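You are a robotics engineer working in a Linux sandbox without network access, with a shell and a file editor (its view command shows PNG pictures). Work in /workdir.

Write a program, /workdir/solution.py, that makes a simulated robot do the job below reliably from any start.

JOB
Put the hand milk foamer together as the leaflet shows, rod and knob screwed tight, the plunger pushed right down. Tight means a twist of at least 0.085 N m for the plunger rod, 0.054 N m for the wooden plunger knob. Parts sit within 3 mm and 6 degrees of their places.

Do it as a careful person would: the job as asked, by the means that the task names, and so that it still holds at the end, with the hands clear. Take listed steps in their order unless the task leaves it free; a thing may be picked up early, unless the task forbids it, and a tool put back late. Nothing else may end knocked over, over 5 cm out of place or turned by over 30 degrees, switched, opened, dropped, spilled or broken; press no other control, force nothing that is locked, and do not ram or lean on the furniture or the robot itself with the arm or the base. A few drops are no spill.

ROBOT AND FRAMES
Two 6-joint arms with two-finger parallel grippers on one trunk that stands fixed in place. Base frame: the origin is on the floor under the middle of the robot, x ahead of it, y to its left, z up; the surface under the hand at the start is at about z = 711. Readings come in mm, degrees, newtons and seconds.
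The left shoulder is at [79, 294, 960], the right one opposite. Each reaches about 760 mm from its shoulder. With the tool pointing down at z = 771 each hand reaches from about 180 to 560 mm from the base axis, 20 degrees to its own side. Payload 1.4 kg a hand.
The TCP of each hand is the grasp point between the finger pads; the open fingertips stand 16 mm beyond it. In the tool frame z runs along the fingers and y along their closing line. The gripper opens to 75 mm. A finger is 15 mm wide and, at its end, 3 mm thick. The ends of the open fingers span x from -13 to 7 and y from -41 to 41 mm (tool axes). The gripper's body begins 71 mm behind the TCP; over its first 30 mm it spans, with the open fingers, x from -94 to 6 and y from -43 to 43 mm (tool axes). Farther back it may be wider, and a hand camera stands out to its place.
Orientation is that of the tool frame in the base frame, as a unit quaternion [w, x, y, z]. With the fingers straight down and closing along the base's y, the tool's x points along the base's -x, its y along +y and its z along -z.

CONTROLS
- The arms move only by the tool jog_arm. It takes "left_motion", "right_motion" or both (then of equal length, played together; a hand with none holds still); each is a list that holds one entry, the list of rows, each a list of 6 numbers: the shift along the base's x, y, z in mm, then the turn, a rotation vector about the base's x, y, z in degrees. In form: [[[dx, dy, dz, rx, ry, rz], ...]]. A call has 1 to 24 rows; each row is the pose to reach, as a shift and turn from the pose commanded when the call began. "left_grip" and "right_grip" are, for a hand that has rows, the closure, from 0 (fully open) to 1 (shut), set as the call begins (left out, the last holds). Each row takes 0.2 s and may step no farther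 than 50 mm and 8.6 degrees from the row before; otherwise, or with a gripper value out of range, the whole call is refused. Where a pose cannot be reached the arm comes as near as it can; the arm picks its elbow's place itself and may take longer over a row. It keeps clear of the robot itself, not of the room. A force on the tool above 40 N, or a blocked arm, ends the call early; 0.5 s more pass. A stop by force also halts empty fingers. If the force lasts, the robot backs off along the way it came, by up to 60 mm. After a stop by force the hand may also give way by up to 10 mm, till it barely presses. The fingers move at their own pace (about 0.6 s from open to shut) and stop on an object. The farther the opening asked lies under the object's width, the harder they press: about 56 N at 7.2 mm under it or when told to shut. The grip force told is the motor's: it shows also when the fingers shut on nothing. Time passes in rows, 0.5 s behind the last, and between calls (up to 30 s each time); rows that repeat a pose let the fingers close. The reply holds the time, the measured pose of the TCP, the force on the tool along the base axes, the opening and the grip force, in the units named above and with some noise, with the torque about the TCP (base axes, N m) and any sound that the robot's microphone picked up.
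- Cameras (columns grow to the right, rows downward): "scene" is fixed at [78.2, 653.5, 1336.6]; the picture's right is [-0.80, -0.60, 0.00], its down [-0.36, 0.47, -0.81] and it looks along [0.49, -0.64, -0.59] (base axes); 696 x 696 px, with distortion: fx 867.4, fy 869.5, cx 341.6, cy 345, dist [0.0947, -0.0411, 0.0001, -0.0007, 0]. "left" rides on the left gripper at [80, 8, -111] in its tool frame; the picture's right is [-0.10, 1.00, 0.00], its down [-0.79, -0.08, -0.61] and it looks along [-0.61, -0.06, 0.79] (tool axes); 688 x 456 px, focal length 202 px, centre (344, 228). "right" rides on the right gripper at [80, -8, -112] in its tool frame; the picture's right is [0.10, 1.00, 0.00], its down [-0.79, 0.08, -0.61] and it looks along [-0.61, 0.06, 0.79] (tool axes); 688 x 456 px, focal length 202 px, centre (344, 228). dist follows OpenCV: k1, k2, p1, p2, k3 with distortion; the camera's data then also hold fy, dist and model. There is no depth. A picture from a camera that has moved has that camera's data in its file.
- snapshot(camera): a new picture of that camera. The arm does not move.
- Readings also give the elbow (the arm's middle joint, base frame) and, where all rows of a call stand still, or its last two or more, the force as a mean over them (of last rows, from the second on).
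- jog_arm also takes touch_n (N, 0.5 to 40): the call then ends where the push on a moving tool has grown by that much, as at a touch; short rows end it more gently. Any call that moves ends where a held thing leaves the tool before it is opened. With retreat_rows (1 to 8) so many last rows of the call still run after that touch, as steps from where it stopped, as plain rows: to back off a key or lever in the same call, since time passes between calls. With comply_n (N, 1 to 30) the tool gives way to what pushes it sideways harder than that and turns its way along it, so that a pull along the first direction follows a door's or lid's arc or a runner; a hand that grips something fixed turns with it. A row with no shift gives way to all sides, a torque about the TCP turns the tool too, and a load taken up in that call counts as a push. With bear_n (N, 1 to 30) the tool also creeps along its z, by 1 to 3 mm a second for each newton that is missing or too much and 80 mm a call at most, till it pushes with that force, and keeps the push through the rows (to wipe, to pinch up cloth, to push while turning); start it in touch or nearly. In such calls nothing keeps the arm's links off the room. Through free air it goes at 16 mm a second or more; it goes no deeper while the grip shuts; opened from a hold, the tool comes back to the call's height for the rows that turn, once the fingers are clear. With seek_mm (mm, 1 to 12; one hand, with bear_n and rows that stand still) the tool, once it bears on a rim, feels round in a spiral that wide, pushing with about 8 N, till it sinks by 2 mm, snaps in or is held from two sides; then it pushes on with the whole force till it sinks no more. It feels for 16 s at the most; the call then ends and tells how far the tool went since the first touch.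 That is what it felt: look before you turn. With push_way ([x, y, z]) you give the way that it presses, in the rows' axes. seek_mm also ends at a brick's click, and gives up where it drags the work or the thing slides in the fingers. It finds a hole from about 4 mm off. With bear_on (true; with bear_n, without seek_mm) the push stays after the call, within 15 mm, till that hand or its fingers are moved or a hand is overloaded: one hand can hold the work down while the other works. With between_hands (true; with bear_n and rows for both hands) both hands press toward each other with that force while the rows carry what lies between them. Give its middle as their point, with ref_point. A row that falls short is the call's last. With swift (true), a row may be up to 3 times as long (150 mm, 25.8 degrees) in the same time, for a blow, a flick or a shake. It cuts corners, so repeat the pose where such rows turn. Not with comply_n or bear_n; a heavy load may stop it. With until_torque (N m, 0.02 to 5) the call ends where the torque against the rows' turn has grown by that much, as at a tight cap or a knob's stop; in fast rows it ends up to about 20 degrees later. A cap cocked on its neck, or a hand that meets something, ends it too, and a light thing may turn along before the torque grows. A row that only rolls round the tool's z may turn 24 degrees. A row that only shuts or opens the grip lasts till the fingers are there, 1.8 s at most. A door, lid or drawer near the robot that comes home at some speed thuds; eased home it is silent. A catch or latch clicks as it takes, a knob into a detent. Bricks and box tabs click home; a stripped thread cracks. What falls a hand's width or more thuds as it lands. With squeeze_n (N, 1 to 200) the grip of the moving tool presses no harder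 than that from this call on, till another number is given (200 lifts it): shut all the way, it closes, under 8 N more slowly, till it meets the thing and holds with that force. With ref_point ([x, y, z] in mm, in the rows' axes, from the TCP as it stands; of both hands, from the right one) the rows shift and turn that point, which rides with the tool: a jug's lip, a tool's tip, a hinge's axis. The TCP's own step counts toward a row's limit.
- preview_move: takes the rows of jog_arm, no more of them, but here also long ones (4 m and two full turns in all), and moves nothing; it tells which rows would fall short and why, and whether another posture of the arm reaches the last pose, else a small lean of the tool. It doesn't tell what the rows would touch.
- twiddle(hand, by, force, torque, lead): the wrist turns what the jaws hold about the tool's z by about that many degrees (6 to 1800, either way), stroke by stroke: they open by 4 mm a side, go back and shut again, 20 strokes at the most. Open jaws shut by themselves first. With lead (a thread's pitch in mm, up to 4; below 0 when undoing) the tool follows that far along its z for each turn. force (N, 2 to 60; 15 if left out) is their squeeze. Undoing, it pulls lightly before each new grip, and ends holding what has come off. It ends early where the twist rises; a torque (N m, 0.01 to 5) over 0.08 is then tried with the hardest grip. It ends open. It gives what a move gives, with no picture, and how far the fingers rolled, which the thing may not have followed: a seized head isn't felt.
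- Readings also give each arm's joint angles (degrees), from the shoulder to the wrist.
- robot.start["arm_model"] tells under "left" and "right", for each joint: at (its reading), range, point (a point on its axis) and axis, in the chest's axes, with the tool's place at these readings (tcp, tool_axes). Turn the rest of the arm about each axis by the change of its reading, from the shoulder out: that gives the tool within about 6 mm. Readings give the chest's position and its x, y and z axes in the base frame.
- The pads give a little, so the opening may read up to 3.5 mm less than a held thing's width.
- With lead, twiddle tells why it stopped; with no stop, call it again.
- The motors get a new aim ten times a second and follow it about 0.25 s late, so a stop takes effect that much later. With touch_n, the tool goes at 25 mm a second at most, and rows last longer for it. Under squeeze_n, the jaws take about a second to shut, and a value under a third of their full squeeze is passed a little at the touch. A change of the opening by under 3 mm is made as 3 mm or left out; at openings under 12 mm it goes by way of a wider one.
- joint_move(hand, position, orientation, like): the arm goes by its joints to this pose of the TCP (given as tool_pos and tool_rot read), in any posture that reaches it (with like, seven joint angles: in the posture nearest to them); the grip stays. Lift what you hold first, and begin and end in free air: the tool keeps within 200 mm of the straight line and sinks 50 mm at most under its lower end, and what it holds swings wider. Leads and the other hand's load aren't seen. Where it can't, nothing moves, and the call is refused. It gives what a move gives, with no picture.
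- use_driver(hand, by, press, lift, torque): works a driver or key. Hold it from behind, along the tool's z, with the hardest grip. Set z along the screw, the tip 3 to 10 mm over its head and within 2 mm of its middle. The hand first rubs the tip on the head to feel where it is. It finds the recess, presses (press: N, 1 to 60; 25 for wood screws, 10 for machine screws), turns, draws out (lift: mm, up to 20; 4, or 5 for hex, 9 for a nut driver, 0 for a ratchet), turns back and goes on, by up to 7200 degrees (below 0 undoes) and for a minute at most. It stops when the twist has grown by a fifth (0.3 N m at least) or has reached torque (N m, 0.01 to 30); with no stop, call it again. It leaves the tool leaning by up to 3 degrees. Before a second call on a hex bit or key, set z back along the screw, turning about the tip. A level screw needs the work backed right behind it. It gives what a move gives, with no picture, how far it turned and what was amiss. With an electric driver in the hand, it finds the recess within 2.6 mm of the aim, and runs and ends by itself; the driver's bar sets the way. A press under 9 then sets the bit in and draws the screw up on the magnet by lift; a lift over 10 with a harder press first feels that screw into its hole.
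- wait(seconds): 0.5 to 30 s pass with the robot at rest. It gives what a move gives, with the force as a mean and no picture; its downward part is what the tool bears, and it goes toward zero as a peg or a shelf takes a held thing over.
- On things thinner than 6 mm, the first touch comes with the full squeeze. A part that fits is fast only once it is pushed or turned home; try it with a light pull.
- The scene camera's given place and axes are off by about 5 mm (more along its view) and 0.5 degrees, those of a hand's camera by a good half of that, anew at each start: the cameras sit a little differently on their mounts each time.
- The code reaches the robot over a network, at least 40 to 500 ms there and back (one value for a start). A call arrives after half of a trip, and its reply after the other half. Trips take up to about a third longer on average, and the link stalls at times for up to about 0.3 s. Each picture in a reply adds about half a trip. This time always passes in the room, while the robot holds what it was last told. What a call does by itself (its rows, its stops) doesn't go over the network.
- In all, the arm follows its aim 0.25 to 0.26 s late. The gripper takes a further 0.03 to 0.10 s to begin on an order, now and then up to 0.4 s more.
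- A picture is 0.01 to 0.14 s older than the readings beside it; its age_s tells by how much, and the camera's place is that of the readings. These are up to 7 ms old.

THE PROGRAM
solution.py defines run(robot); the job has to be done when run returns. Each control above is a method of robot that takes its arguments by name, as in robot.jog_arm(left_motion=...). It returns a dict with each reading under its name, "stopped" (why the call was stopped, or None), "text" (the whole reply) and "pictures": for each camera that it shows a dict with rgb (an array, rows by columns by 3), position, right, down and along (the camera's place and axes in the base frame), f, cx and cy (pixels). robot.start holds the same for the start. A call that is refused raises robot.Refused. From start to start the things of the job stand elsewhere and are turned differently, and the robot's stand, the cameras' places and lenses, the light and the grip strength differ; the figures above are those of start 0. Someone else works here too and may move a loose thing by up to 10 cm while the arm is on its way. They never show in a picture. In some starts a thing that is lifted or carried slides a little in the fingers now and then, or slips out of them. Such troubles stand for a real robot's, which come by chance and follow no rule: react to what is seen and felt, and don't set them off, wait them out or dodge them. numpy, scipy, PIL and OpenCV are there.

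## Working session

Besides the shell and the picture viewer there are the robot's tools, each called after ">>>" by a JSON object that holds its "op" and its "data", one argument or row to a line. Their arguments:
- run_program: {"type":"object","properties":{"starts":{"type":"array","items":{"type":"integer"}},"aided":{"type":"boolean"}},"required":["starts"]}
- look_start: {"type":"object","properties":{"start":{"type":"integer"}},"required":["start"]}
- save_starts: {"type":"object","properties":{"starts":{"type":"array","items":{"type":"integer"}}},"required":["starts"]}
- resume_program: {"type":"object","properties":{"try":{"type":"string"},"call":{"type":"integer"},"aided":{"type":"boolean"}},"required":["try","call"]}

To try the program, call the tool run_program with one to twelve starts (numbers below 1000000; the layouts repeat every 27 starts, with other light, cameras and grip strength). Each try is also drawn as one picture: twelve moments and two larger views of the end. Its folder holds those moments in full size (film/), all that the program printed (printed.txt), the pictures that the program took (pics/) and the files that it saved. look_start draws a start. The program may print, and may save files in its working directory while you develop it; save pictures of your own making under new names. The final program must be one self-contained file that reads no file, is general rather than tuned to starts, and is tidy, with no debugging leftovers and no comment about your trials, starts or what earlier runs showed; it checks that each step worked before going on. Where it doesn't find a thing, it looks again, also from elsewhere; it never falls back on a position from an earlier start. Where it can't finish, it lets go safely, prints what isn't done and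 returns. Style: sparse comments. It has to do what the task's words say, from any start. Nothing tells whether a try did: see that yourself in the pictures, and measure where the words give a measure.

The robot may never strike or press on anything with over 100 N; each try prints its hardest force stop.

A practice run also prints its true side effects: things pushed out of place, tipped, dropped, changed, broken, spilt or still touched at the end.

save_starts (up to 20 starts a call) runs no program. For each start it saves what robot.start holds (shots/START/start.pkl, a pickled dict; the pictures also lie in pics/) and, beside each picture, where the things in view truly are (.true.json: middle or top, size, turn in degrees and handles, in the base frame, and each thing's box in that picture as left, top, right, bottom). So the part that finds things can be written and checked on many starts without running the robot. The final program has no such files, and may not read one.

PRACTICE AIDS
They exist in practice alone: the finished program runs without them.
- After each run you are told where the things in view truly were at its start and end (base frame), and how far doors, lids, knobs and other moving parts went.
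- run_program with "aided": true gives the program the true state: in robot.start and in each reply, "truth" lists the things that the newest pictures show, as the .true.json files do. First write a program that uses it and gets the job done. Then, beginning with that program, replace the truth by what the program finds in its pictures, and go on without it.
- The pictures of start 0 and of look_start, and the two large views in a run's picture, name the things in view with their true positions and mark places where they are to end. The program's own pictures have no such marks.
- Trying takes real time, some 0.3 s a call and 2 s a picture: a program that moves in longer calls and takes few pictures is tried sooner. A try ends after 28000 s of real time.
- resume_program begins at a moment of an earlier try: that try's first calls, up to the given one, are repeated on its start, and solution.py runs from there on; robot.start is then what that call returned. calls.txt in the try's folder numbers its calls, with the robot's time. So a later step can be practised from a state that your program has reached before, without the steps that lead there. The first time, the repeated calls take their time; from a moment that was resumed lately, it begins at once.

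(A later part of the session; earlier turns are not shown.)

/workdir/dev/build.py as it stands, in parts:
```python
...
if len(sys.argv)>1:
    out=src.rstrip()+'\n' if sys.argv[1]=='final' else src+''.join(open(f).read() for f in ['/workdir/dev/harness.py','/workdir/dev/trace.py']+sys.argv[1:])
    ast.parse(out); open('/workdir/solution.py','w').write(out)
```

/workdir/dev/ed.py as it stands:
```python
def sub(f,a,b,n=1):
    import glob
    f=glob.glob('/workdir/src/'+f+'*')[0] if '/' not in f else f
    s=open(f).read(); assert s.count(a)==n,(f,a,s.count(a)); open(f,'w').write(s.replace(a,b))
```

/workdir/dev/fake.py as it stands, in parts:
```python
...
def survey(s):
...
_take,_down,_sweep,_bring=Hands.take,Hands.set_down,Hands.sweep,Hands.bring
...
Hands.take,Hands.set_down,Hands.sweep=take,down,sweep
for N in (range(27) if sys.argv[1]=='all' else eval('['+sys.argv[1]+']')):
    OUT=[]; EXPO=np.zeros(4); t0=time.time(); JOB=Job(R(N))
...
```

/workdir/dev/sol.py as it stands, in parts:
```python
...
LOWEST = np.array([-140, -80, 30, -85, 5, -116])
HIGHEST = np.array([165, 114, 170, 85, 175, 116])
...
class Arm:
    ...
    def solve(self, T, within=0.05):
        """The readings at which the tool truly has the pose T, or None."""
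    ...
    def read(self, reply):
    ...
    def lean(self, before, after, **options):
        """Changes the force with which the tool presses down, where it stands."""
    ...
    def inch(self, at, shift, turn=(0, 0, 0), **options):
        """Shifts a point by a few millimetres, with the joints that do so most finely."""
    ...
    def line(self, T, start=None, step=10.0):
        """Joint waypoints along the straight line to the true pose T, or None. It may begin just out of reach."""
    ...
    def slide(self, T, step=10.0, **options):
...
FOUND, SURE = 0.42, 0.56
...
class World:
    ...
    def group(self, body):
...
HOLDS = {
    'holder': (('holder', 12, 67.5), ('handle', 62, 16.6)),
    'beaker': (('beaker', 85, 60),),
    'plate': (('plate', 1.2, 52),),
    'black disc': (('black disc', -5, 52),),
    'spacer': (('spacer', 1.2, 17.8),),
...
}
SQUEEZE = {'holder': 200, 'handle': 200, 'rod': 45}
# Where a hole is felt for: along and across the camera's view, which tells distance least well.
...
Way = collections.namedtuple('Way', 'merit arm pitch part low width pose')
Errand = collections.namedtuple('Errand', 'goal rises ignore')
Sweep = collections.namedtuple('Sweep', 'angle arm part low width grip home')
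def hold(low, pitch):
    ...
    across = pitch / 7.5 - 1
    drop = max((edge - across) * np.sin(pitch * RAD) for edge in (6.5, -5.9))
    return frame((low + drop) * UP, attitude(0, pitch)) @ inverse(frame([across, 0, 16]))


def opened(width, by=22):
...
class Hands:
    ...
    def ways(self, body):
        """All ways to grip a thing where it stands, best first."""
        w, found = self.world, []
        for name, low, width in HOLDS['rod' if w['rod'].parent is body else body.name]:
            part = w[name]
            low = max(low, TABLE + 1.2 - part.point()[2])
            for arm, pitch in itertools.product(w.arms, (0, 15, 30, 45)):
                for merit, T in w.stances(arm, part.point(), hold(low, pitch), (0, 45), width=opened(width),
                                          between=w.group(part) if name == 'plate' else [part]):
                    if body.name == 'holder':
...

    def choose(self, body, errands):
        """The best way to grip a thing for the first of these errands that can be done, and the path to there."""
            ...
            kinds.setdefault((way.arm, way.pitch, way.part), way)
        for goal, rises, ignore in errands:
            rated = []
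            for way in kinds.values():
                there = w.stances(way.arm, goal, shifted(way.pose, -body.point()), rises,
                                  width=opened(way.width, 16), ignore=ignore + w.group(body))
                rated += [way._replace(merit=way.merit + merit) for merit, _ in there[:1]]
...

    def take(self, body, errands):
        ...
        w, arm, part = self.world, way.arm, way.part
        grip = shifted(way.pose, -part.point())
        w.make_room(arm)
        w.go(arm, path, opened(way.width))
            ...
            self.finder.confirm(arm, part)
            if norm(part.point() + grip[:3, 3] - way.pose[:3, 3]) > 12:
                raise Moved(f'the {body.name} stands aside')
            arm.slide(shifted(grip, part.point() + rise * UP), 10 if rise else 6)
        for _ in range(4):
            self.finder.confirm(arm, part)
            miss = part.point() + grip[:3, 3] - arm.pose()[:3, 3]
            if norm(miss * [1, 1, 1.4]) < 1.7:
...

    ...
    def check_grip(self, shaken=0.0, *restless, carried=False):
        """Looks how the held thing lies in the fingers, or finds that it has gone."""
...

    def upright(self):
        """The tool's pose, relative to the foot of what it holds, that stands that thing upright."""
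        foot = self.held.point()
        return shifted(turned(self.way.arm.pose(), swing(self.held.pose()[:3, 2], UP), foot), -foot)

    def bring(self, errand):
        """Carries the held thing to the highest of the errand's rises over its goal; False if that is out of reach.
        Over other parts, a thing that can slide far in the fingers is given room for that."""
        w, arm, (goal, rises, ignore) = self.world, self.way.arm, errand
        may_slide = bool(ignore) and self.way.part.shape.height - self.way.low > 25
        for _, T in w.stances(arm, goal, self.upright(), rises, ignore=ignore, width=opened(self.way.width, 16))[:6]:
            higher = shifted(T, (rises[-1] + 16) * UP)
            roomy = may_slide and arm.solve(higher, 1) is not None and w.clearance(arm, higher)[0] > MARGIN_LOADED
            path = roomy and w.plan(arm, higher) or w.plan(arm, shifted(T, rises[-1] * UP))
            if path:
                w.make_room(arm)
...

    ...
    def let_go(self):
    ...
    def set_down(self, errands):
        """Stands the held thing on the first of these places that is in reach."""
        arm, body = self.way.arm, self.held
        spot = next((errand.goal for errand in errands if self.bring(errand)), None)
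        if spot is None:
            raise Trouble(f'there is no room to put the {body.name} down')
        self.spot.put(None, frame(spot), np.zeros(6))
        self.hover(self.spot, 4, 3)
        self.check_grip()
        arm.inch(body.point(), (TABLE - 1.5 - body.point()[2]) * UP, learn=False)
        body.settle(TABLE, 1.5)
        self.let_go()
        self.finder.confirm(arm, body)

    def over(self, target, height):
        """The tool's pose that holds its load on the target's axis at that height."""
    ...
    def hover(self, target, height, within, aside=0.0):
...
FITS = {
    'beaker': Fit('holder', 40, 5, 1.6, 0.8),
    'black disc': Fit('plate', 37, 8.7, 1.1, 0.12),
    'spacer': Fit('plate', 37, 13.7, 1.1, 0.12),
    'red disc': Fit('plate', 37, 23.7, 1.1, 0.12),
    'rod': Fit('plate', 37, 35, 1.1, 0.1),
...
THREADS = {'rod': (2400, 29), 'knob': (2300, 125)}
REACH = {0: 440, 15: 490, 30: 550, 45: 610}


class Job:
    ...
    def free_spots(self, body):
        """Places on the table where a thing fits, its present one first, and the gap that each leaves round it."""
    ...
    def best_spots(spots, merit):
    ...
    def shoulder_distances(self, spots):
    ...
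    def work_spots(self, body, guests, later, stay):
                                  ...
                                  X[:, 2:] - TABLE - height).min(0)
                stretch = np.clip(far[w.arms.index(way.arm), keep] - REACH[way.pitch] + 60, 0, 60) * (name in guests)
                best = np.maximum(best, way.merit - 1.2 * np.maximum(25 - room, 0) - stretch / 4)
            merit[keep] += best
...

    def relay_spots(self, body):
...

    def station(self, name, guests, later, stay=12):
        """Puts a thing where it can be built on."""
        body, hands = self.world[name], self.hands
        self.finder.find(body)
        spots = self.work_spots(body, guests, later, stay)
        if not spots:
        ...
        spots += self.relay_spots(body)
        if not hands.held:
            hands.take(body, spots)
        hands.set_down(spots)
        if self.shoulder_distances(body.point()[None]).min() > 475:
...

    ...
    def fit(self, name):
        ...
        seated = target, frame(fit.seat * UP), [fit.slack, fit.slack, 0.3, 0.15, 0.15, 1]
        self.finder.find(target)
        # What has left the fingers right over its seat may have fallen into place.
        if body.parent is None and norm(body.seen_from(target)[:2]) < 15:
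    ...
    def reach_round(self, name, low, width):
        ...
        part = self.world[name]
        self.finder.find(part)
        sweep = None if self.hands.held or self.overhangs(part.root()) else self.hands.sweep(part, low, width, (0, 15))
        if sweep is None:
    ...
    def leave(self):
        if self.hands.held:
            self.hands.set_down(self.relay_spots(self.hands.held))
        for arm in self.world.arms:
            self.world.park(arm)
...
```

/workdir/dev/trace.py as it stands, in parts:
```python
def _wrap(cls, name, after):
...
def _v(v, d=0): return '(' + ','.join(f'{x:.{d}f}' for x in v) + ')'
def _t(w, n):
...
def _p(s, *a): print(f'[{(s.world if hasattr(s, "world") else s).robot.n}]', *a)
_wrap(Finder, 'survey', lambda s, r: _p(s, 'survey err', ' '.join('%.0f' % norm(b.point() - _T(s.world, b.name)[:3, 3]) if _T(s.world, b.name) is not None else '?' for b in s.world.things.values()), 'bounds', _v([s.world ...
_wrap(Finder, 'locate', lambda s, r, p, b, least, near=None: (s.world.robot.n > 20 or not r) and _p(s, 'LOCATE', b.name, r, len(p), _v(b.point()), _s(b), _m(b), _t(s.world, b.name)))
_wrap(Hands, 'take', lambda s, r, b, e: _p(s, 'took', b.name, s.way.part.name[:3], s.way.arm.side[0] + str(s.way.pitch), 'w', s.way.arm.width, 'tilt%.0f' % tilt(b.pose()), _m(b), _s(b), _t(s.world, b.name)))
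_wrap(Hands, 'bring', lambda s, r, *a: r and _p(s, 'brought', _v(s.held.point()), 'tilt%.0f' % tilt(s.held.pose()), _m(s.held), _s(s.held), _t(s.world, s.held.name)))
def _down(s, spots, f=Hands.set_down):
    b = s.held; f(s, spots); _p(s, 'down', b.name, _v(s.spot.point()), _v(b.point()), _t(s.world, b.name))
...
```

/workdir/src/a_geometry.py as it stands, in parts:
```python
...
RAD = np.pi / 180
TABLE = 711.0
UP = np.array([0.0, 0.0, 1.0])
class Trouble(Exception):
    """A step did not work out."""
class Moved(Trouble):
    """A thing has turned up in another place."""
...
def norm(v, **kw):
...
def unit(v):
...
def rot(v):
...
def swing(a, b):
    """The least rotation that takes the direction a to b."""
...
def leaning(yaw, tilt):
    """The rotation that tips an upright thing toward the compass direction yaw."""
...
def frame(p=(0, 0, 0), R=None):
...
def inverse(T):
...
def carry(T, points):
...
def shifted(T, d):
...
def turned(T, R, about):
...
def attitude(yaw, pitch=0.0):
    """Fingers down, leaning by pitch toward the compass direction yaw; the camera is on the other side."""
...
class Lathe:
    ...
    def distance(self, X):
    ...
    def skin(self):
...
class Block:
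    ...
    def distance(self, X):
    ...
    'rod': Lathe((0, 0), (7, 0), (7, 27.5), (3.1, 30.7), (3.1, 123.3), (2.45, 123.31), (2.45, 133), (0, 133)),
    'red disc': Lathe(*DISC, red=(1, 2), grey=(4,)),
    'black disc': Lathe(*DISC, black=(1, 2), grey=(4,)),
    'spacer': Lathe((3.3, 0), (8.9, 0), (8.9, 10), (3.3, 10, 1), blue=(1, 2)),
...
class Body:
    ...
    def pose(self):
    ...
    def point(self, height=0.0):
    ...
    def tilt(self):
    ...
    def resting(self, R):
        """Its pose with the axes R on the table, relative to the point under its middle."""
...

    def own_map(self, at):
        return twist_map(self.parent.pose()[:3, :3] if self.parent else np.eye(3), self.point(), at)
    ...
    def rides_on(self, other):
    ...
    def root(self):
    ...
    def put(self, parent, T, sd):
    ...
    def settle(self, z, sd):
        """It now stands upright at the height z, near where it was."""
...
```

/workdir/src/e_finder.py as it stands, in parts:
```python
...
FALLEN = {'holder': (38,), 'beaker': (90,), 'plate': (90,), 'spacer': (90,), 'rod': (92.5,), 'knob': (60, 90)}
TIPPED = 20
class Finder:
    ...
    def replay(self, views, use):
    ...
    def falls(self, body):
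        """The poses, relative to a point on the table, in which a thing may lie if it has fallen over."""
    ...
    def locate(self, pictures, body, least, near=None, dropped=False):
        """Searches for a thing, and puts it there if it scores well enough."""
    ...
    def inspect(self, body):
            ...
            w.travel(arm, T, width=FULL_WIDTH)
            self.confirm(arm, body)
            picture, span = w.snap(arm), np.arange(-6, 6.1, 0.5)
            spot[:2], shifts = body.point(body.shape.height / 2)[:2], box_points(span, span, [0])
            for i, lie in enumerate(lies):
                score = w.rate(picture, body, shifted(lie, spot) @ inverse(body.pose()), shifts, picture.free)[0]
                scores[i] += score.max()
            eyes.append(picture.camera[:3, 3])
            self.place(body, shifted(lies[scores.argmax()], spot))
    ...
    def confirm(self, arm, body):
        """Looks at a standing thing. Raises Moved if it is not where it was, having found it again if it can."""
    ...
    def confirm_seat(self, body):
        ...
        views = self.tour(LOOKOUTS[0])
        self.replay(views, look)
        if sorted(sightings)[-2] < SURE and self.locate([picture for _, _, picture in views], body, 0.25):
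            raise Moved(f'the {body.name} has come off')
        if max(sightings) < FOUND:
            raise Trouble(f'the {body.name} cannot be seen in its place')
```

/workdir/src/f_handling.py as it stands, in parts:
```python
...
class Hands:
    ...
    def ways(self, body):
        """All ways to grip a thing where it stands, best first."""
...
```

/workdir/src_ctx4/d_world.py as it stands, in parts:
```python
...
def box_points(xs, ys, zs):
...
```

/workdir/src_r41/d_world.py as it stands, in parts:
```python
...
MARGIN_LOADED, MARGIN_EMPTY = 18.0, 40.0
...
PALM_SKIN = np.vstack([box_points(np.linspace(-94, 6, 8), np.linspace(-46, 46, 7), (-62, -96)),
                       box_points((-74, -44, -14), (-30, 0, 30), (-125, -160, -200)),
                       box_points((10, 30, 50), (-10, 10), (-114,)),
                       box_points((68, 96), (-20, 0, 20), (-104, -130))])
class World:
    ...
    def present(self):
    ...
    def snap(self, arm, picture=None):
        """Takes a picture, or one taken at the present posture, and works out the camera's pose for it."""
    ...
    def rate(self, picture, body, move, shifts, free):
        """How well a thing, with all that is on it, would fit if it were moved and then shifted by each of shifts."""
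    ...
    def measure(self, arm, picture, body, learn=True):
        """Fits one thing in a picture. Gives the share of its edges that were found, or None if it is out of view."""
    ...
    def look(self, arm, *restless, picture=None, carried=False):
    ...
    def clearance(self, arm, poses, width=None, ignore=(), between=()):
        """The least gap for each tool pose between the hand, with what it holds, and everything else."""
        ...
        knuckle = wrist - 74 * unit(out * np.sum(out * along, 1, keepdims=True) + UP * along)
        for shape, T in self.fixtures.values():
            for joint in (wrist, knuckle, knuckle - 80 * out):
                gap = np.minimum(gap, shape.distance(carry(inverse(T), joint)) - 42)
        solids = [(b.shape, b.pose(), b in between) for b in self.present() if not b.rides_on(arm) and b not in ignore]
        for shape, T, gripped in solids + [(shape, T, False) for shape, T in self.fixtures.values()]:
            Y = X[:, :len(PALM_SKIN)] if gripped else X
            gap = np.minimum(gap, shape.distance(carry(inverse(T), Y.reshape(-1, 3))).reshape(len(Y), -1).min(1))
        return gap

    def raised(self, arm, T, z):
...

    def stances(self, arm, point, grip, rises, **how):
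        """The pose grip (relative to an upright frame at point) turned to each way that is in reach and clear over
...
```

```bash
cd /workdir; cat > /tmp/e1.py <<'EOF'
exec(open('dev/ed.py').read())
sub('a_','''    def own_map(self, at):''','''    def righted(self, lean):
        """Its resting pose with its tilt cut down to lean."""
        R = self.pose()[:3, :3]
        return self.resting(rot(unit(np.cross(R[:, 2], UP)) * (self.tilt() - lean)) @ R)

    def own_map(self, at):''')
# world
sub('d_','''        for shape, T in self.fixtures.values():
            for joint in (wrist, knuckle, knuckle - 80 * out):
                gap = np.minimum(gap, shape.distance(carry(inverse(T), joint)) - 42)
        solids = [(b.shape, b.pose(), b in between) for b in self.present() if not b.rides_on(arm) and b not in ignore]
        for shape, T, gripped in solids + [(shape, T, False) for shape, T in self.fixtures.values()]:
            Y = X[:, :len(PALM_SKIN)] if gripped else X
''','''        solids = [(b.shape, b.pose(), b in between) for b in self.present() if not b.rides_on(arm) and b not in ignore]
        for shape, T, gripped in solids + [(shape, T, False) for shape, T in self.fixtures.values()]:
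            for joint in (wrist, knuckle, knuckle - 80 * out):
                gap = np.minimum(gap, shape.distance(carry(inverse(T), joint)) - 42)
            Y = X[:, :len(PALM_SKIN)] if gripped else X
''')
s=open('src/d_world.py').read(); i=s.index('    def stances(')
s=s[:i]+'''    def usable(self, arm, options, rises, **how):
        """Those of the options (merit, pose) that are in reach and clear over the range of rises, best first."""
        found = []
        for merit, T in options:
            joints = [arm.solve(shifted(T, rise * UP), 1) for rise in rises]
            if all(q is not None for q in joints):
                room = min(np.min(np.minimum(q - LOWEST, HIGHEST - q)) for q in joints)
                found.append((merit + min(room, 25) / 3, T))
        if not found:
            return []
        heights = np.linspace(rises[0], rises[-1], 2 + int((rises[-1] - rises[0]) / 20))
        gaps = self.clearance(arm, [shifted(T, h * UP) for _, T in found for h in heights], **how)
        found = [(merit + min(gap, 20) / 2 - 2 * max(10 - gap, 0), T)
                 for (merit, T), gap in zip(found, gaps.reshape(len(found), -1).min(1)) if gap > 3]
        return sorted(found, key=lambda s: -s[0])

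    def stances(self, arm, point, grip, rises, **how):
        """The usable poses that come of turning the pose grip, relative to an upright frame at point, each way."""
        ahead = np.arctan2(*(point - arm.shoulder)[1::-1]) / RAD + np.arctan2(*grip[:2, 1]) / RAD
        yaws = range(-120, 121, 10) if norm(point - arm.shoulder) < 800 else ()
        return self.usable(arm, [(-abs(yaw) / 40, frame(point, rot([0, 0, ahead + yaw])) @ grip) for yaw in yaws],
                           rises, **how)
'''
open('src/d_world.py','w').write(s)
# finder
sub('e_','''            self.confirm(arm, body)
            picture, span = w.snap(arm), np.arange(-6, 6.1, 0.5)
            spot[:2], shifts = body.point(body.shape.height / 2)[:2], box_points(span, span, [0])
            for i, lie in enumerate(lies):
                score = w.rate(picture, body, shifted(lie, spot) @ inverse(body.pose()), shifts, picture.free)[0]
                scores[i] += score.max()
''','''            picture, span = w.look(arm, body), np.arange(-6, 6.1, 0.5)
            spot[:2], shifts = body.point(body.shape.height / 2)[:2], box_points(span, span, [0])
            for i, lie in enumerate(lies):
                score = w.rate(picture, body, shifted(lie, spot) @ inverse(body.pose()), shifts, picture.free)[0]
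                body.put(None, shifted(lie, spot + shifts[score.argmax()]), [1, 1, 0.3, 0.1, 0.1, 0.1])
                scores[i] += score.max() * (w.measure(arm, picture, body, learn=False) or 0)
''')
# hands
sub('f_',"Errand = collections.namedtuple('Errand', 'goal rises ignore')","Errand = collections.namedtuple('Errand', 'goal rises ignore lean', defaults=[0])")
sub('f_','''        w, found = self.world, []
        for name, low, width in HOLDS['rod' if w['rod'].parent is body else body.name]:
            part = w[name]
''','''        w, found = self.world, []
        holds = HOLDS['rod' if w['rod'].parent is body else body.name]
        if body.tilt() > TIPPED:
            return self.fallen_ways(*holds[-1])
        for name, low, width in holds:
            part = w[name]
''')
sub('f_','''    def choose(self, body, errands):''','''    def fallen_ways(self, name, low, width):
        """The ways to grip a part from either side of the plane it fell in; pitch is that for the part upright."""
        w, part, found = self.world, self.world[name], []
        heading = np.arctan2(*part.pose()[1::-1, 2]) / RAD
        for arm, side, pitch in itertools.product(w.arms, (1, -1), range(-30, 61, 15)):
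            T = frame(part.point(low + 7), attitude(heading + 90 - 90 * side, pitch)) @ frame(-9 * UP)
            T = shifted(T, max(TABLE + 1.2 - carry(T, box_points(FINGER_EDGES, [0], [16]))[:, 2].min(), 0) * UP)
            for merit, _ in w.usable(arm, [(-abs(pitch) / 6, T)], (0, 45), width=opened(width), between=[part]):
                found.append(Way(merit, arm, pitch + side * part.tilt(), part, low, width, T))
        return sorted(found, key=lambda way: -way.merit)

    def choose(self, body, errands):''')
sub('f_','for edge in (6.5, -5.9))','for edge in FINGER_EDGES)')
sub('f_',"SQUEEZE = {","FINGER_EDGES = 6.5, -5.9\nSQUEEZE = {")
sub('f_','''        for goal, rises, ignore in errands:
            rated = []
            for way in kinds.values():
                there = w.stances(way.arm, goal, shifted(way.pose, -body.point()), rises,
''','''        for goal, rises, ignore, lean in errands:
            rated = []
            for way in kinds.values():
                there = w.stances(way.arm, goal, body.righted(lean) @ inverse(body.pose()) @ way.pose, rises,
''')
sub('f_','''        grip = shifted(way.pose, -part.point())
''','''        grip = shifted(way.pose, -part.point(way.low))
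''')
sub('f_','''            if norm(part.point() + grip[:3, 3] - way.pose[:3, 3]) > 12:''','''            if norm(part.point(way.low) + grip[:3, 3] - way.pose[:3, 3]) > 12:''')
sub('f_','''            arm.slide(shifted(grip, part.point() + rise * UP), 10 if rise else 6)''','''            arm.slide(shifted(grip, part.point(way.low) + rise * UP), 10 if rise else 6)''')
sub('f_','''            miss = part.point() + grip[:3, 3] - arm.pose()[:3, 3]''','''            miss = part.point(way.low) + grip[:3, 3] - arm.pose()[:3, 3]''')
sub('f_','''    def upright(self):
        """The tool's pose, relative to the foot of what it holds, that stands that thing upright."""
        foot = self.held.point()
        return shifted(turned(self.way.arm.pose(), swing(self.held.pose()[:3, 2], UP), foot), -foot)

''','')
sub('f_','''        w, arm, (goal, rises, ignore) = self.world, self.way.arm, errand
        may_slide = bool(ignore) and self.way.part.shape.height - self.way.low > 25
        for _, T in w.stances(arm, goal, self.upright(), rises, ignore=ignore, width=opened(self.way.width, 16))[:6]:
            higher = shifted(T, (rises[-1] + 16) * UP)
            roomy = may_slide and arm.solve(higher, 1) is not None and w.clearance(arm, higher)[0] > MARGIN_LOADED
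            path = roomy and w.plan(arm, higher) or w.plan(arm, shifted(T, rises[-1] * UP))
''','''        w, arm, body, (goal, rises, ignore, lean) = self.world, self.way.arm, self.held, errand
        may_slide = bool(ignore) and self.way.part.shape.height - self.way.low > 25
        grip = inverse(body.pose()) @ arm.pose()
        floor = TABLE + (norm(grip[:3, 3]) + body.shape.radius + 15) * (body.tilt() - lean > TIPPED)
        for _, T in w.stances(arm, goal, body.righted(lean) @ grip, rises, ignore=ignore,
                              width=opened(self.way.width, 16))[:6]:
            higher = shifted(T, (rises[-1] + 16) * UP)
            roomy = may_slide and arm.solve(higher, 1) is not None and w.clearance(arm, higher)[0] > MARGIN_LOADED
            path = roomy and w.plan(arm, higher) or w.plan(arm, shifted(T, rises[-1] * UP), floor)
''')
sub('f_','''        """Stands the held thing on the first of these places that is in reach."""
        arm, body = self.way.arm, self.held
        spot = next((errand.goal for errand in errands if self.bring(errand)), None)
        if spot is None:
            raise Trouble(f'there is no room to put the {body.name} down')
        self.spot.put(None, frame(spot), np.zeros(6))
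        self.hover(self.spot, 4, 3)
        self.check_grip()
        arm.inch(body.point(), (TABLE - 1.5 - body.point()[2]) * UP, learn=False)
        body.settle(TABLE, 1.5)
        self.let_go()
        self.finder.confirm(arm, body)
''','''        """Puts the held thing on the first of these places that is in reach. Let go leaning, it is lost track of."""
        arm, body = self.way.arm, self.held
        errand = next((errand for errand in errands if self.bring(errand)), None)
        if errand is None:
            raise Trouble(f'there is no room to put the {body.name} down')
        self.spot.put(None, shifted(body.righted(errand.lean), errand.goal), np.zeros(6))
        self.hover(self.spot, 0, 3, 4 * UP)
        self.check_grip()
        arm.inch(body.point(), (self.spot.point()[2] - 1.5 - body.point()[2]) * UP, learn=False)
        body.settle(TABLE, 1.5)
        body.known = not errand.lean
        self.let_go()
        if body.known:
            self.finder.confirm(arm, body)
''')
# job
sub('g_','''REACH = {0: 440, 15: 490, 30: 550, 45: 610}
''','''# How far from its shoulder a hand can work, by its pitch.
REACH = (0, 15, 30, 45), (440, 490, 550, 610)
# The tilts from which things come upright by themselves.
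SELF_RIGHTING = {'holder': 8, 'beaker': 10, 'spacer': 45, 'knob': 15}
''')
sub('g_','''                stretch = np.clip(far[w.arms.index(way.arm), keep] - REACH[way.pitch] + 60, 0, 60) * (name in guests)
''','''                reach = np.interp(way.pitch, *REACH)
                stretch = np.clip(far[w.arms.index(way.arm), keep] - reach + 60, 0, 60) * (name in guests)
''')
sub('g_','''    def station(self, name, guests, later, stay=12):''','''    def clear_spots(self, body):
        """Roomy places to stand a thing up in; failing that, to let it lean, or to lay it down another way round."""
        spots, gap = self.free_spots(body)
        merit = np.minimum(gap, 60) + np.minimum(self.world.inside(spots), 70) / 2
        merit -= np.abs(self.shoulder_distances(spots).min(0) - 390) / 4
        errands = self.best_spots(spots, np.where((gap > 10) & (norm(spots - spots[0], axis=1) > 30), merit, -np.inf))
        leans = sorted({0, SELF_RIGHTING.get(body.name, 0), *FALLEN.get(body.name, ())})
        return [errand._replace(lean=lean) for lean in leans if lean < body.tilt() + 5 for errand in errands]

    def put_away(self):
        if self.hands.held:
            self.hands.set_down(self.clear_spots(self.hands.held))

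    def find(self, part):
        """Finds the thing that a part belongs to if it is lost, and stands it up if it has fallen over."""
        body = part.root()
        for _ in range(5):
            self.finder.find(body)
            if body.tilt() < TIPPED:
                return
            if self.hands.held is not body:
                self.put_away()
                self.hands.take(body, self.clear_spots(body))
            self.put_away()
        raise Trouble(f'the {body.name} will not stand up')

    def station(self, name, guests, later, stay=12):''')
sub('g_','''        self.finder.find(body)
        spots = self.work_spots''','''        self.find(body)
        spots = self.work_spots''')
sub('g_','''            if not hands.held:
                self.finder.find(body)
                hands.take''','''            self.find(body)
            if not hands.held:
                hands.take''')
sub('g_','        self.finder.find(target)\n','        self.find(target)\n')
sub('g_','        self.finder.find(part)\n','        self.find(part)\n')
sub('g_','''        if self.hands.held:
            self.hands.set_down(self.relay_spots(self.hands.held))
        for arm''','''        self.put_away()
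        for arm''')
sub('/workdir/dev/trace.py','lambda s, r, p, b, least, near=None:','lambda s, r, p, b, least, near=None, dropped=False:')
sub('/workdir/dev/trace.py',"'LOCATE', b.name, r, len(p), _v(b.point()),","'LOCATE', b.name, r, len(p), _v(b.point()), 't%.0f' % b.tilt(),")
sub('/workdir/dev/trace.py',"s.way.arm.side[0] + str(s.way.pitch)","s.way.arm.side[0] + '%.0f' % s.way.pitch")
sub('/workdir/dev/trace.py',"def _down(","_wrap(Finder, 'inspect', lambda s, r, b: _p(s, 'INSPECT', b.name, _v(b.point()), _v(b.pose()[:3, 2], 2), _t(s.world, b.name)))\ndef _down(")
EOF
python3 /tmp/e1.py && python3 dev/build.py && awk 'length>120{print FILENAME": "FNR}' src/*.py
```

```text
(no output)
```

```bash
cd /workdir; cat > /tmp/e2.py <<'EOF'
exec(open('dev/ed.py').read())
sub('e_','''        self.replay(views, look)
        if sorted(sightings)[-2] < SURE and self.locate([picture for _, _, picture in views], body, 0.25):
            raise Moved(f'the {body.name} has come off')
        if max(sightings) < FOUND:
''','''        self.replay(views, look)
        pictures, unseen = [picture for _, _, picture in views], max(sightings) < FOUND
        if sorted(sightings)[-2] < SURE and self.locate(pictures, body, 0.25, dropped=unseen):
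            body.known = False
            raise Moved(f'the {body.name} has come off')
        if unseen:
''')
EOF
python3 /tmp/e2.py
cat > dev/fake2.py <<'EOF'
"""offline righting test: python3 dev/fake2.py 0,1,2"""
exec(open('/workdir/dev/fake.py').read().split("for N in (range(27)")[0])
def take(s,b,e):
    t=b.tilt(); _take(s,b,e); way=s.way; OUT.append(f'{way.arm.side[0].upper()}{way.pitch:.0f}')
def down(s,spots):
    b=s.held; _down(s,spots); T=s.spot.pose(); OUT.append('>t%.0f'%tilt(T))
    if tilt(T)>1:
        b.known=True
        if tilt(T)>SELF_RIGHTING.get(b.name,0)+1: b.put(None,T,np.ones(6))
Hands.take,Hands.set_down=take,down
for N in eval('['+sys.argv[1]+']'):
    rng=np.random.default_rng(N+int(os.environ.get('SEED',0))); line=[]
    for name in os.environ.get('NAMES','holder,beaker,spacer,rod,knob,plate').split(','):
        OUT=[]; EXPO=np.zeros(4); t0=time.time(); JOB=Job(R(N)); w=JOB.world; JOB.finder.survey(); b=w[name]
        if name=='plate':
            for n in ('black disc','spacer','red disc','rod'): w[n].put(b,frame(UP*(FITS[n].seat if n!='rod' else 29)),np.ones(6))
        home=b.point()
        for k in range(2000):
            spot=np.r_[home[:2]+rng.normal(0,50+k/10,2),TABLE]; lies=JOB.finder.falls(b); b.put(None,shifted(lies[rng.integers(len(lies))],spot),np.ones(6))
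            X=np.vstack([carry(c.pose(),d) for c in w.group(b) for d in c.shape.skin()])
            sol=[(c.shape,c.pose()) for c in w.present() if not c.rides_on(b)]+list(w.fixtures.values())
            if w.inside(X).min()>0 and min(sh.distance(carry(inverse(T),X)).min() for sh,T in sol)>3: break
        at='%s(%d,%d)h%.0ft%.0f'%(name[:4],*spot[:2],np.arctan2(*b.pose()[1::-1,2])/RAD,b.tilt())
        try: JOB.find(b)
        except Trouble as e: OUT.append('FAIL '+str(e)[:18])
        line.append(at+' '+' '.join(OUT)+'[%.0fs]'%(time.time()-t0))
    print(N,' | '.join(line),flush=True)
EOF
(timeout 560 python3 dev/fake2.py 0,1,2,3,4,5,6,7 > /tmp/f1.txt 2>&1 & timeout 560 python3 dev/fake2.py 14,15,16,17,18,19,20,21 > /tmp/f2.txt 2>&1; wait); cat /tmp/f1.txt /tmp/f2.txt
```

```text
0 hold(551,159)h110t38 L-38 >t0[2s] | beak(518,272)h12t90 FAIL no hand can get at[2s] | spac(427,174)h-20t90 L90 >t45[4s] | rod(513,-22)h-48t92 R-108 EDGE-34 >t92 R-62 >t0[11s] | knob(494,-140)h90t60 R45 >t0[1s] | plat(437,245)h-102t90 L90 >t0[1s]
1 hold(563,52)h50t38 FAIL no hand can get at[0s] | beak(636,150)h90t90 FAIL no hand can get at[0s] | spac(501,132)h140t90 L-75 >t45[2s] | rod(569,-92)h90t92 R-108 >t92 R62 >t0[5s] | knob(516,-290)h30t60 R60 >t15[6s] | plat(470,76)h-72t90 R75 >t0[3s]
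2 hold(564,56)h140t38 L7 >t38 R-38 >t0[4s] | beak(574,166)h18t90 FAIL no hand can get at[1s] | spac(404,-105)h-50t90 R90 >t45[6s] | rod(544,-127)h-66t92 R122 EDGE-21 >t92 EDGE6 R92 >t93 EDGE6 R93 >t92 EDGE6 R92 >t93 EDGE6 R92 >t92 FAIL the rod will not s[25s] | knob(539,-280)h40t60 R90 >t60 R60 >t15[8s] | plat(484,12)h96t90 L90 >t0[1s]
3 hold(473,147)h-80t38 R7 >t0[6s] | beak(560,243)h150t90 L-30 >t90 R-60 >t0[6s] | spac(498,363)h110t90 L90 >t45[5s] | rod(580,157)h66t92 FAIL no hand can get at[0s] | knob(427,-84)h-170t90 R-45 >t15[6s] | plat(422,161)h-54t90 L105 EDGE1 >t0[8s]
4 hold(586,-30)h-30t38 R98 EDGE0 >t38 R68 >t0[13s] | beak(634,136)h-30t90 FAIL no hand can get at[0s] | spac(537,137)h70t90 L90 >t45[4s] | rod(579,-151)h126t92 R77 >t0[1s] | knob(479,-285)h20t60 R60 >t15[4s] | plat(477,39)h24t90 R135 EDGE-49 >t90 R120 >t90 R120 >t90 R120 >t90 R120 >t90 FAIL the plate will not[22s]
5 hold(577,78)h180t38 R7 >t0[2s] | beak(614,156)h96t90 L-30 >t90 R-60 >t0[5s] | spac(614,134)h150t90 FAIL no hand can get at[0s] | rod(565,-113)h180t92 R-62 >t0[250s] | knob(402,-301)h110t60 R45 >t0[1s] | plat(448,140)h-12t90 FAIL no hand can get at[0s]
6 hold(652,183)h160t38 FAIL no hand can get at[0s] | beak(631,275)h42t90 FAIL no hand can get at[0s] | spac(526,146)h-70t90 FAIL no hand can get at[0s] | rod(667,129)h-96t93 FAIL no hand can get at[0s] | knob(495,-122)h-50t60 R45 >t0[1s] | plat(507,159)h-90t90 R-45 >t0[1s]
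7 hold(599,153)h-160t38 R7 >t0[1s] | beak(537,227)h-84t90 L90 >t10[3s] | spac(534,32)h-70t90 FAIL no hand can get at[0s] | rod(664,125)h-60t93 FAIL no hand can get at[0s] | knob(547,-195)h110t90 R60 >t15[7s] | plat(459,175)h12t90 FAIL no hand can get at[0s]
14 hold(586,-47)h-80t38 FAIL no hand can get at[0s] | beak(474,168)h-48t90 L90 >t10[1s] | spac(597,198)h-80t90 L-105 >t90 R135 >t90 R90 >t45[11s] | rod(505,-27)h54t92 FAIL no hand can get at[0s] | knob(462,-241)h-100t90 R60 >t15[7s] | plat(413,61)h-96t90 R-60 >t0[1s]
15 hold(511,39)h-160t38 R-23 >t0[1s] | beak(609,130)h96t90 FAIL no hand can get at[0s] | spac(545,157)h-50t90 FAIL no hand can get at[0s] | rod(599,10)h-90t92 FAIL no hand can get at[0s] | knob(405,-287)h70t60 R45 >t0[1s] | plat(471,46)h66t90 R135 EDGE-49 >t90 R105 >t90 R105 >t90 R105 >t90 R105 >t90 FAIL the plate will not[23s]
16 hold(511,96)h-90t38 R-8 >t0[5s] | beak(542,181)h90t90 L75 >t0[9s] | spac(510,192)h-20t90 FAIL no hand can get at[0s] | rod(406,14)h174t92 R-62 >t0[1s] | knob(397,-319)h20t90 R90 >t60 R45 >t0[9s] | plat(415,63)h90t90 L75 >t0[1s]
17 hold(615,16)h160t38 R7 >t0[2s] | beak(579,101)h-96t90 FAIL no hand can get at[0s] | spac(456,114)h170t90 FAIL no hand can get at[0s] | rod(554,-226)h84t93 FAIL no hand can get at[0s] | knob(442,-368)h170t60 R-30 >t0[1s] | plat(429,4)h-36t90 R105 >t0[2s]
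18 hold(548,-57)h-100t38 FAIL no hand can get at[4s] | beak(473,111)h48t90 L75 >t0[1s] | spac(550,-124)h-120t90 FAIL no hand can get at[0s] | rod(521,-213)h42t92 FAIL no hand can get at[0s] | knob(430,-368)h-90t90 R60 >t15[7s] | plat(381,-41)h-30t90 R-105 EDGE-80 >t90 R-60 >t0[11s]
19 hold(540,110)h130t38 L7 >t38 R-38 >t0[4s] | beak(612,159)h-96t90 FAIL no hand can get at[0s] | spac(399,-152)h150t90 R-60 >t45[8s] | rod(505,-54)h-90t92 FAIL no hand can get at[0s] | knob(425,-283)h0t90 R90 >t60 R45 >t0[7s] | plat(415,38)h72t90 L90 EDGE-36 >t0[7s]
20 hold(553,66)h-130t38 R-8 >t0[1s] | beak(558,222)h-108t90 L75 EDGE0 >t0[4s] | spac(463,27)h0t90 R105 >t90 R90 >t45[12s] | rod(526,-165)h60t93 FAIL no hand can get at[0s] | knob(463,-228)h-80t90 R60 >t15[9s] | plat(476,64)h84t90 L-90 >t90 R75 >t0[3s]
21 hold(503,17)h160t38 R-23 >t0[2s] | beak(536,163)h180t90 R-30 >t0[3s] | spac(378,-54)h-90t90 R-75 >t45[5s] | rod(566,-135)h-102t92 FAIL no hand can get at[0s] | knob(359,-311)h-150t90 R-45 >t15[4s] | plat(400,-13)h60t90 L-75 >t0[1s]
```

```bash
cd /workdir; cat /tmp/f1.txt /tmp/f2.txt | grep -o FAIL | wc -l; ls src
```

```text
34
a_geometry.py
b_vision.py
c_arm.py
d_world.py
e_finder.py
f_handling.py
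g_job.py
```

```bash
cd /workdir; for d in runs/0{2,3,4}*_start*; do f=$(cat $d/printed.txt $d/trace.txt 2>/dev/null | grep -a "slipped out" | sort | uniq -c | tr '\n' ' '); [ -n "$f" ] && echo "$d $f $(tail -n 3 $d/printed.txt | grep -a -E 'ALL DONE|FAILED|Giving|put together' | cut -c1-100)"; done; ls -d runs/0{2,3,4}*_start* | wc -l
```

```text
runs/033_start6       1 Setback: the rod slipped out of the fingers  ALL DONE
runs/034_start123       1 Setback: the beaker slipped out of the fingers  Giving up: the beaker is not where it was. Not done: the beaker in the holder; setting out the foot 
runs/036_start123       1 Setback: the lid slipped out of the fingers  FAILED the lid over the rod: the lid cannot be seen standing on the table
runs/036_start161       1 Setback: the plate slipped out of the fingers  ALL DONE
runs/037_start163       1 Setback: the lid slipped out of the fingers       1 Setback: the plate slipped out of the fingers  ALL DONE
runs/039_start195       1 Setback: the holder slipped out of the fingers  ALL DONE
runs/039_start6       1 Setback: the holder slipped out of the fingers  FAILED setting out the holder: the holder cannot be seen standing on the table
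runs/041_start196       1 Setback: the lid slipped out of the fingers  Giving up: the knob cannot be seen in its place. Not done: the knob on the rod; screwing the knob ti
runs/041_start199       1 Setback: the spacer slipped out of the fingers  Giving up: the fingers missed the spacer. Not done: the spacer on the stud; the red disc on the stud
runs/041_start203       1 Setback: the holder slipped out of the fingers  Giving up: the holder is not where it was. Not done: setting out the holder; the beaker in the holde
102
```

```bash
cd /workdir; cat > /tmp/e3.py <<'EOF'
exec(open('dev/ed.py').read())
s=open('src/f_handling.py').read(); a=s.index('    def fallen_ways('); b=s.index('    def choose(')
s=s[:a]+'''    def fallen_ways(self, name, low, width):
        """The ways to grip a part that has fallen over; their pitch is that which the hand has with it upright."""
        w, part, found = self.world, self.world[name], []
        axis, pad = part.pose()[:3, 2], part.point(low + 7)
        tips = box_points(FINGER_EDGES, np.array([-1, 1]) * (opened(width) / 2 + 2), [16])
        for side, pitch, roll in itertools.product((1, -1), range(-30, 61, 15), range(-60, 61, 15)):
            R = rot(roll * axis) @ attitude(np.arctan2(side * axis[1], side * axis[0]) / RAD, pitch)
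            T = frame(pad, R) @ frame(-9 * UP)
            T = shifted(T, min(carry(T, tips)[:, 2].min() - TABLE - 1.2, 0) / max(-R[2, 2], 0.1) * R[:, 2])
            for arm in w.arms if R[2, 2] < -0.45 and carry(inverse(T), pad)[2] < (13 if roll else 19) else ():
                for merit, _ in w.usable(arm, [(25 * (-R[2, 2] - 1), T)], (0, 45), width=opened(width), between=[part]):
                    found.append(Way(merit, arm, pitch + side * part.tilt(), part, low, width, T))
        return sorted(found, key=lambda way: -way.merit)

'''+s[b:]
open('src/f_handling.py','w').write(s)
EOF
python3 /tmp/e3.py
cat > dev/fake3.py <<'EOF'
exec(open('/workdir/dev/fake.py').read().split("for N in (range(27)")[0])
N=0; OUT=[]; EXPO=np.zeros(4); JOB=Job(R(N)); w=JOB.world; JOB.finder.survey(); H=JOB.hands
w.fixtures={}
for name in sys.argv[1].split(','):
    for c in w.things.values(): c.known=c.name==name or (name,c.name)==('holder','handle')
    b=w[name]
    if name=='plate':
        for n in ('black disc','spacer','red disc','rod'): w[n].put(b,frame(UP*(FITS[n].seat if n!='rod' else 29)),np.ones(6))
    for t in FALLEN[name]:
      for r in (330,390,450,520,580):
        line=[]
        for h in range(0,181,30):
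            b.put(None,shifted(b.resting(leaning(h,t)),[60+r,300,TABLE]),np.ones(6)); kinds={}
            for way in H.ways(b):
                if way.arm is w.left: kinds.setdefault(way.pitch,way)
            res='-' if not kinds else 'r'
            for lean in sorted({0,SELF_RIGHTING.get(name,0)}):
                ok=[k for k,way in kinds.items() if w.stances(w.left,np.array([450,300,TABLE]),b.righted(lean)@inverse(b.pose())@way.pose,(0,22),width=opened(way.width,16),ignore=w.group(b))]
                if ok: res='%d:%.0f'%(lean,max(ok,key=lambda k:kinds[k].merit)); break
            line.append('%8s'%res)
        print('%7s'%name,t,r,' '.join(line),flush=True)
EOF
(timeout 560 python3 dev/fake3.py holder,beaker,rod > /tmp/f1.txt 2>&1 & timeout 560 python3 dev/fake3.py spacer,knob,plate > /tmp/f2.txt 2>&1; wait); cat /tmp/f1.txt /tmp/f2.txt
```

```text
 holder 38 330     0:38     0:38     0:38     0:38    0:-38    0:-38    0:-38
 holder 38 390     0:53     0:38     0:38     0:38    0:-38    0:-38    0:-38
 holder 38 450     0:53     0:53     0:53     0:38    0:-38    0:-38    0:-38
 holder 38 520     0:68     0:68     0:53     0:38    0:-38    0:-38    0:-38
 holder 38 580        r        r     0:68     0:53     0:38    0:-23    0:-23
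 beaker 90 330     0:75     0:75     0:75     0:75    0:-75    0:-75    0:-75
 beaker 90 390    10:90     0:75     0:75     0:75    0:-75    0:-75    0:-75
 beaker 90 450        r    10:90     0:75     0:75    0:-75    0:-75    0:-75
 beaker 90 520        r        r     0:75     0:75    0:-75    0:-75    0:-75
 beaker 90 580        r        r    10:90     0:75    0:-75    0:-75    0:-60
    rod 92.5 330     0:78     0:78     0:78     0:78    0:-78    0:-78    0:-78
    rod 92.5 390        r     0:78     0:78     0:78    0:-78    0:-78    0:-78
    rod 92.5 450        r        r        r     0:78    0:-78    0:-78    0:-78
    rod 92.5 520        r        r        r    0:-78    0:-78    0:-78    0:-78
    rod 92.5 580        r        r        r        -     0:78    0:-63    0:-62
 spacer 90 330    45:90    45:90    45:90    45:90   45:-75   45:-75   45:-75
 spacer 90 390    45:90    45:90    45:90    45:90   45:-75   45:-75   45:-75
 spacer 90 450    45:90    45:90    45:90    45:90   45:-75   45:-75   45:-75
 spacer 90 520        r        r        r    45:90   45:-75   45:-75   45:-75
 spacer 90 580        r        r        r        -    45:60   45:-60   45:-60
   knob 60 330     0:45     0:45     0:45     0:45    0:-30    0:-30    0:-30
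   knob 60 390     0:45     0:45     0:45     0:45    0:-30    0:-30    0:-30
   knob 60 450    15:60    15:60     0:45     0:45    0:-30    0:-30    0:-30
   knob 60 520        r        r    15:60     0:45    0:-30    0:-30    0:-30
   knob 60 580        r        r        r   15:-45    0:-30    0:-30    0:-30
   knob 90 330    15:60    15:60    15:60    15:60    15:60   15:-45   15:-45
   knob 90 390        r        r    15:60    15:60   15:-45   15:-45   15:-45
   knob 90 450        r        r        r    15:60   15:-45   15:-45   15:-45
   knob 90 520        r        r        r        r   15:-45   15:-45   15:-45
   knob 90 580        r        r        r        r    15:60   15:-45   15:-45
  plate 90 330        r     0:75     0:75     0:75     0:75    0:-75    0:-75
  plate 90 390        r        r     0:75     0:75     0:75    0:-75    0:-75
  plate 90 450        r        r     0:75     0:75    0:-75    0:-75    0:-75
  plate 90 520        r        r        r     0:75    0:-75    0:-75    0:-75
  plate 90 580        -        r        r     0:75    0:-75    0:-75    0:-75
```

```bash
cd /workdir; cat > /tmp/e4.py <<'EOF'
exec(open('dev/ed.py').read())
s=open('src/f_handling.py').read(); a=s.index('    def fallen_ways('); b=s.index('    def choose(')
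s=s[:a]+'''    def fallen_ways(self, name, low, width):
        """The ways to grip a part that has fallen over; their pitch is the one that the hand has with it upright."""
        w, part, found = self.world, self.world[name], []
        axis, pad = part.pose()[:3, 2], part.point(low + 7)
        tips = box_points(FINGER_EDGES, np.array([-1, 1]) * (opened(width) / 2 + 2), [16])
        for side, pitch, roll in itertools.product((1, -1), range(-30, 61, 15), range(-60, 61, 15)):
            R = rot(roll * axis) @ attitude(np.arctan2(side * axis[1], side * axis[0]) / RAD, pitch)
            lean, pitch = np.arccos(np.clip(-R[2, 2], -1, 1)) / RAD, pitch + side * part.tilt()
            depth = max(9, (TABLE + 1.2 - carry(frame(pad, R), tips)[:, 2].min()) / -R[2, 2])
            if lean < 62 and depth < (13 if roll else 17):
                option = -(lean ** 2 + pitch ** 2) / 200, frame(pad, R) @ frame(-depth * UP)
                found += [Way(merit, arm, pitch, part, low, width, T) for arm in w.arms
                          for merit, T in w.usable(arm, [option], (0, 45), width=opened(width), between=[part])]
        return sorted(found, key=lambda way: -way.merit)

'''+s[b:]
open('src/f_handling.py','w').write(s)
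sub('f_','''        for _, T in w.stances(arm, goal, body.righted(lean) @ grip, rises, ignore=ignore,
                              width=opened(self.way.width, 16))[:6]:
''','''        stances = w.stances(arm, goal, body.righted(lean) @ grip, rises, ignore=ignore, width=opened(way.width, 16))
        # A thing that stays lying is easiest to stand up later with its top toward the arm.
        stances.sort(key=lambda s: 12 * (s[1] @ inverse(grip))[:2, 2] @ unit((goal - arm.shoulder)[:2]) - s[0])
        for _, T in stances[:6]:
''')
sub('f_','''        w, arm, body, (goal, rises, ignore, lean) = self.world, self.way.arm, self.held, errand
        may_slide = bool(ignore) and self.way.part.shape.height - self.way.low > 25
''','''        w, way, arm, body, (goal, rises, ignore, lean) = self.world, self.way, self.way.arm, self.held, errand
        may_slide = bool(ignore) and way.part.shape.height - way.low > 25
''')
EOF
python3 /tmp/e4.py;  awk 'length>120{print FILENAME": "FNR}' src/*.py
(timeout 560 python3 dev/fake2.py 0,1,2,3,4,5,6,7 > /tmp/f1.txt 2>&1 & timeout 560 python3 dev/fake2.py 14,15,16,17,18,19,20,21 > /tmp/f2.txt 2>&1; wait); cat /tmp/f1.txt /tmp/f2.txt | sed 's/no hand can get at/NOHAND/g; s/ EDGE[-0-9]*//g'
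```

```text
0 hold(551,159)h110t38 L68 >t0[2s] | beak(518,272)h12t90 L90 >t10[7s] | spac(427,174)h-20t90 L90 >t45[3s] | rod(513,-22)h-48t92 FAIL NOHAND[0s] | knob(494,-140)h90t60 R45 >t0[2s] | plat(437,245)h-102t90 R-45 >t0[2s]
1 hold(563,52)h50t38 R98 >t38 R23 >t0[12s] | beak(636,150)h90t90 L60 >t0[1s] | spac(501,132)h140t90 L-45 >t45[1s] | rod(569,-92)h90t92 R-108 >t92 R-62 >t0[4s] | knob(516,-290)h30t60 R60 >t15[4s] | plat(470,76)h-72t90 R-45 >t0[2s]
2 hold(564,56)h140t38 R38 >t0[2s] | beak(574,166)h18t90 FAIL NOHAND[1s] | spac(404,-105)h-50t90 R-60 >t45[9s] | rod(544,-127)h-66t92 R122 >t92 R63 >t0[6s] | knob(539,-280)h40t60 R90 >t60 R45 >t0[4s] | plat(484,12)h96t90 R90 >t0[3s]
3 hold(473,147)h-80t38 R23 >t0[6s] | beak(560,243)h150t90 L-30 >t90 R-45 >t0[5s] | spac(498,363)h110t90 L90 >t45[4s] | rod(580,157)h66t92 FAIL NOHAND[0s] | knob(427,-84)h-170t90 R-45 >t15[5s] | plat(422,161)h-54t90 R60 >t90 R60 >t0[390s]
4 hold(586,-30)h-30t38 R98 >t38 R23 >t0[17s] | beak(634,136)h-30t90 FAIL NOHAND[0s] | spac(537,137)h70t90 L-60 >t45[3s] | rod(579,-151)h126t92 R-62 >t0[1s] | knob(479,-285)h20t60 R60 >t15[4s] | plat(477,39)h24t90 R135 >t90 R60 >t0[15s]
5 hold(577,78)h180t38 R-8 >t0[2s] | beak(614,156)h96t90 L75 >t0[3s] | spac(614,134)h150t90 FAIL NOHAND[0s] | rod(565,-113)h180t92 R-62 >t0[4s] | knob(402,-301)h110t60 R30 >t0[1s] | plat(448,140)h-12t90 L105 >t0[10s]
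6 hold(652,183)h160t38 L22 >t38 R23 >t0[5s] | beak(631,275)h42t90 FAIL NOHAND[1s] | spac(526,146)h-70t90 FAIL NOHAND[0s] | rod(667,129)h-96t93 FAIL NOHAND[0s] | knob(495,-122)h-50t60 R45 >t0[1s] | plat(507,159)h-90t90 R-45 >t0[2s]
```

```bash
cd /workdir; for n in holder beaker spacer rod knob plate; do echo $n; NAMES=$n timeout 60 python3 dev/fake2.py 14; done
```

```text
holder
beaker
14 beak(479,153)h30t90 L75 >t0[1s]
spacer
14 spac(592,151)h30t90 L120 >t90 R120 >t90 R60 >t45[14s]
rod
14 rod(503,-25)h54t92 FAIL no hand can get at[0s]
knob
14 knob(512,-358)h60t60 R60 >t15[6s]
plate
14 plat(475,-7)h30t90 L90 >t0[4s]
```

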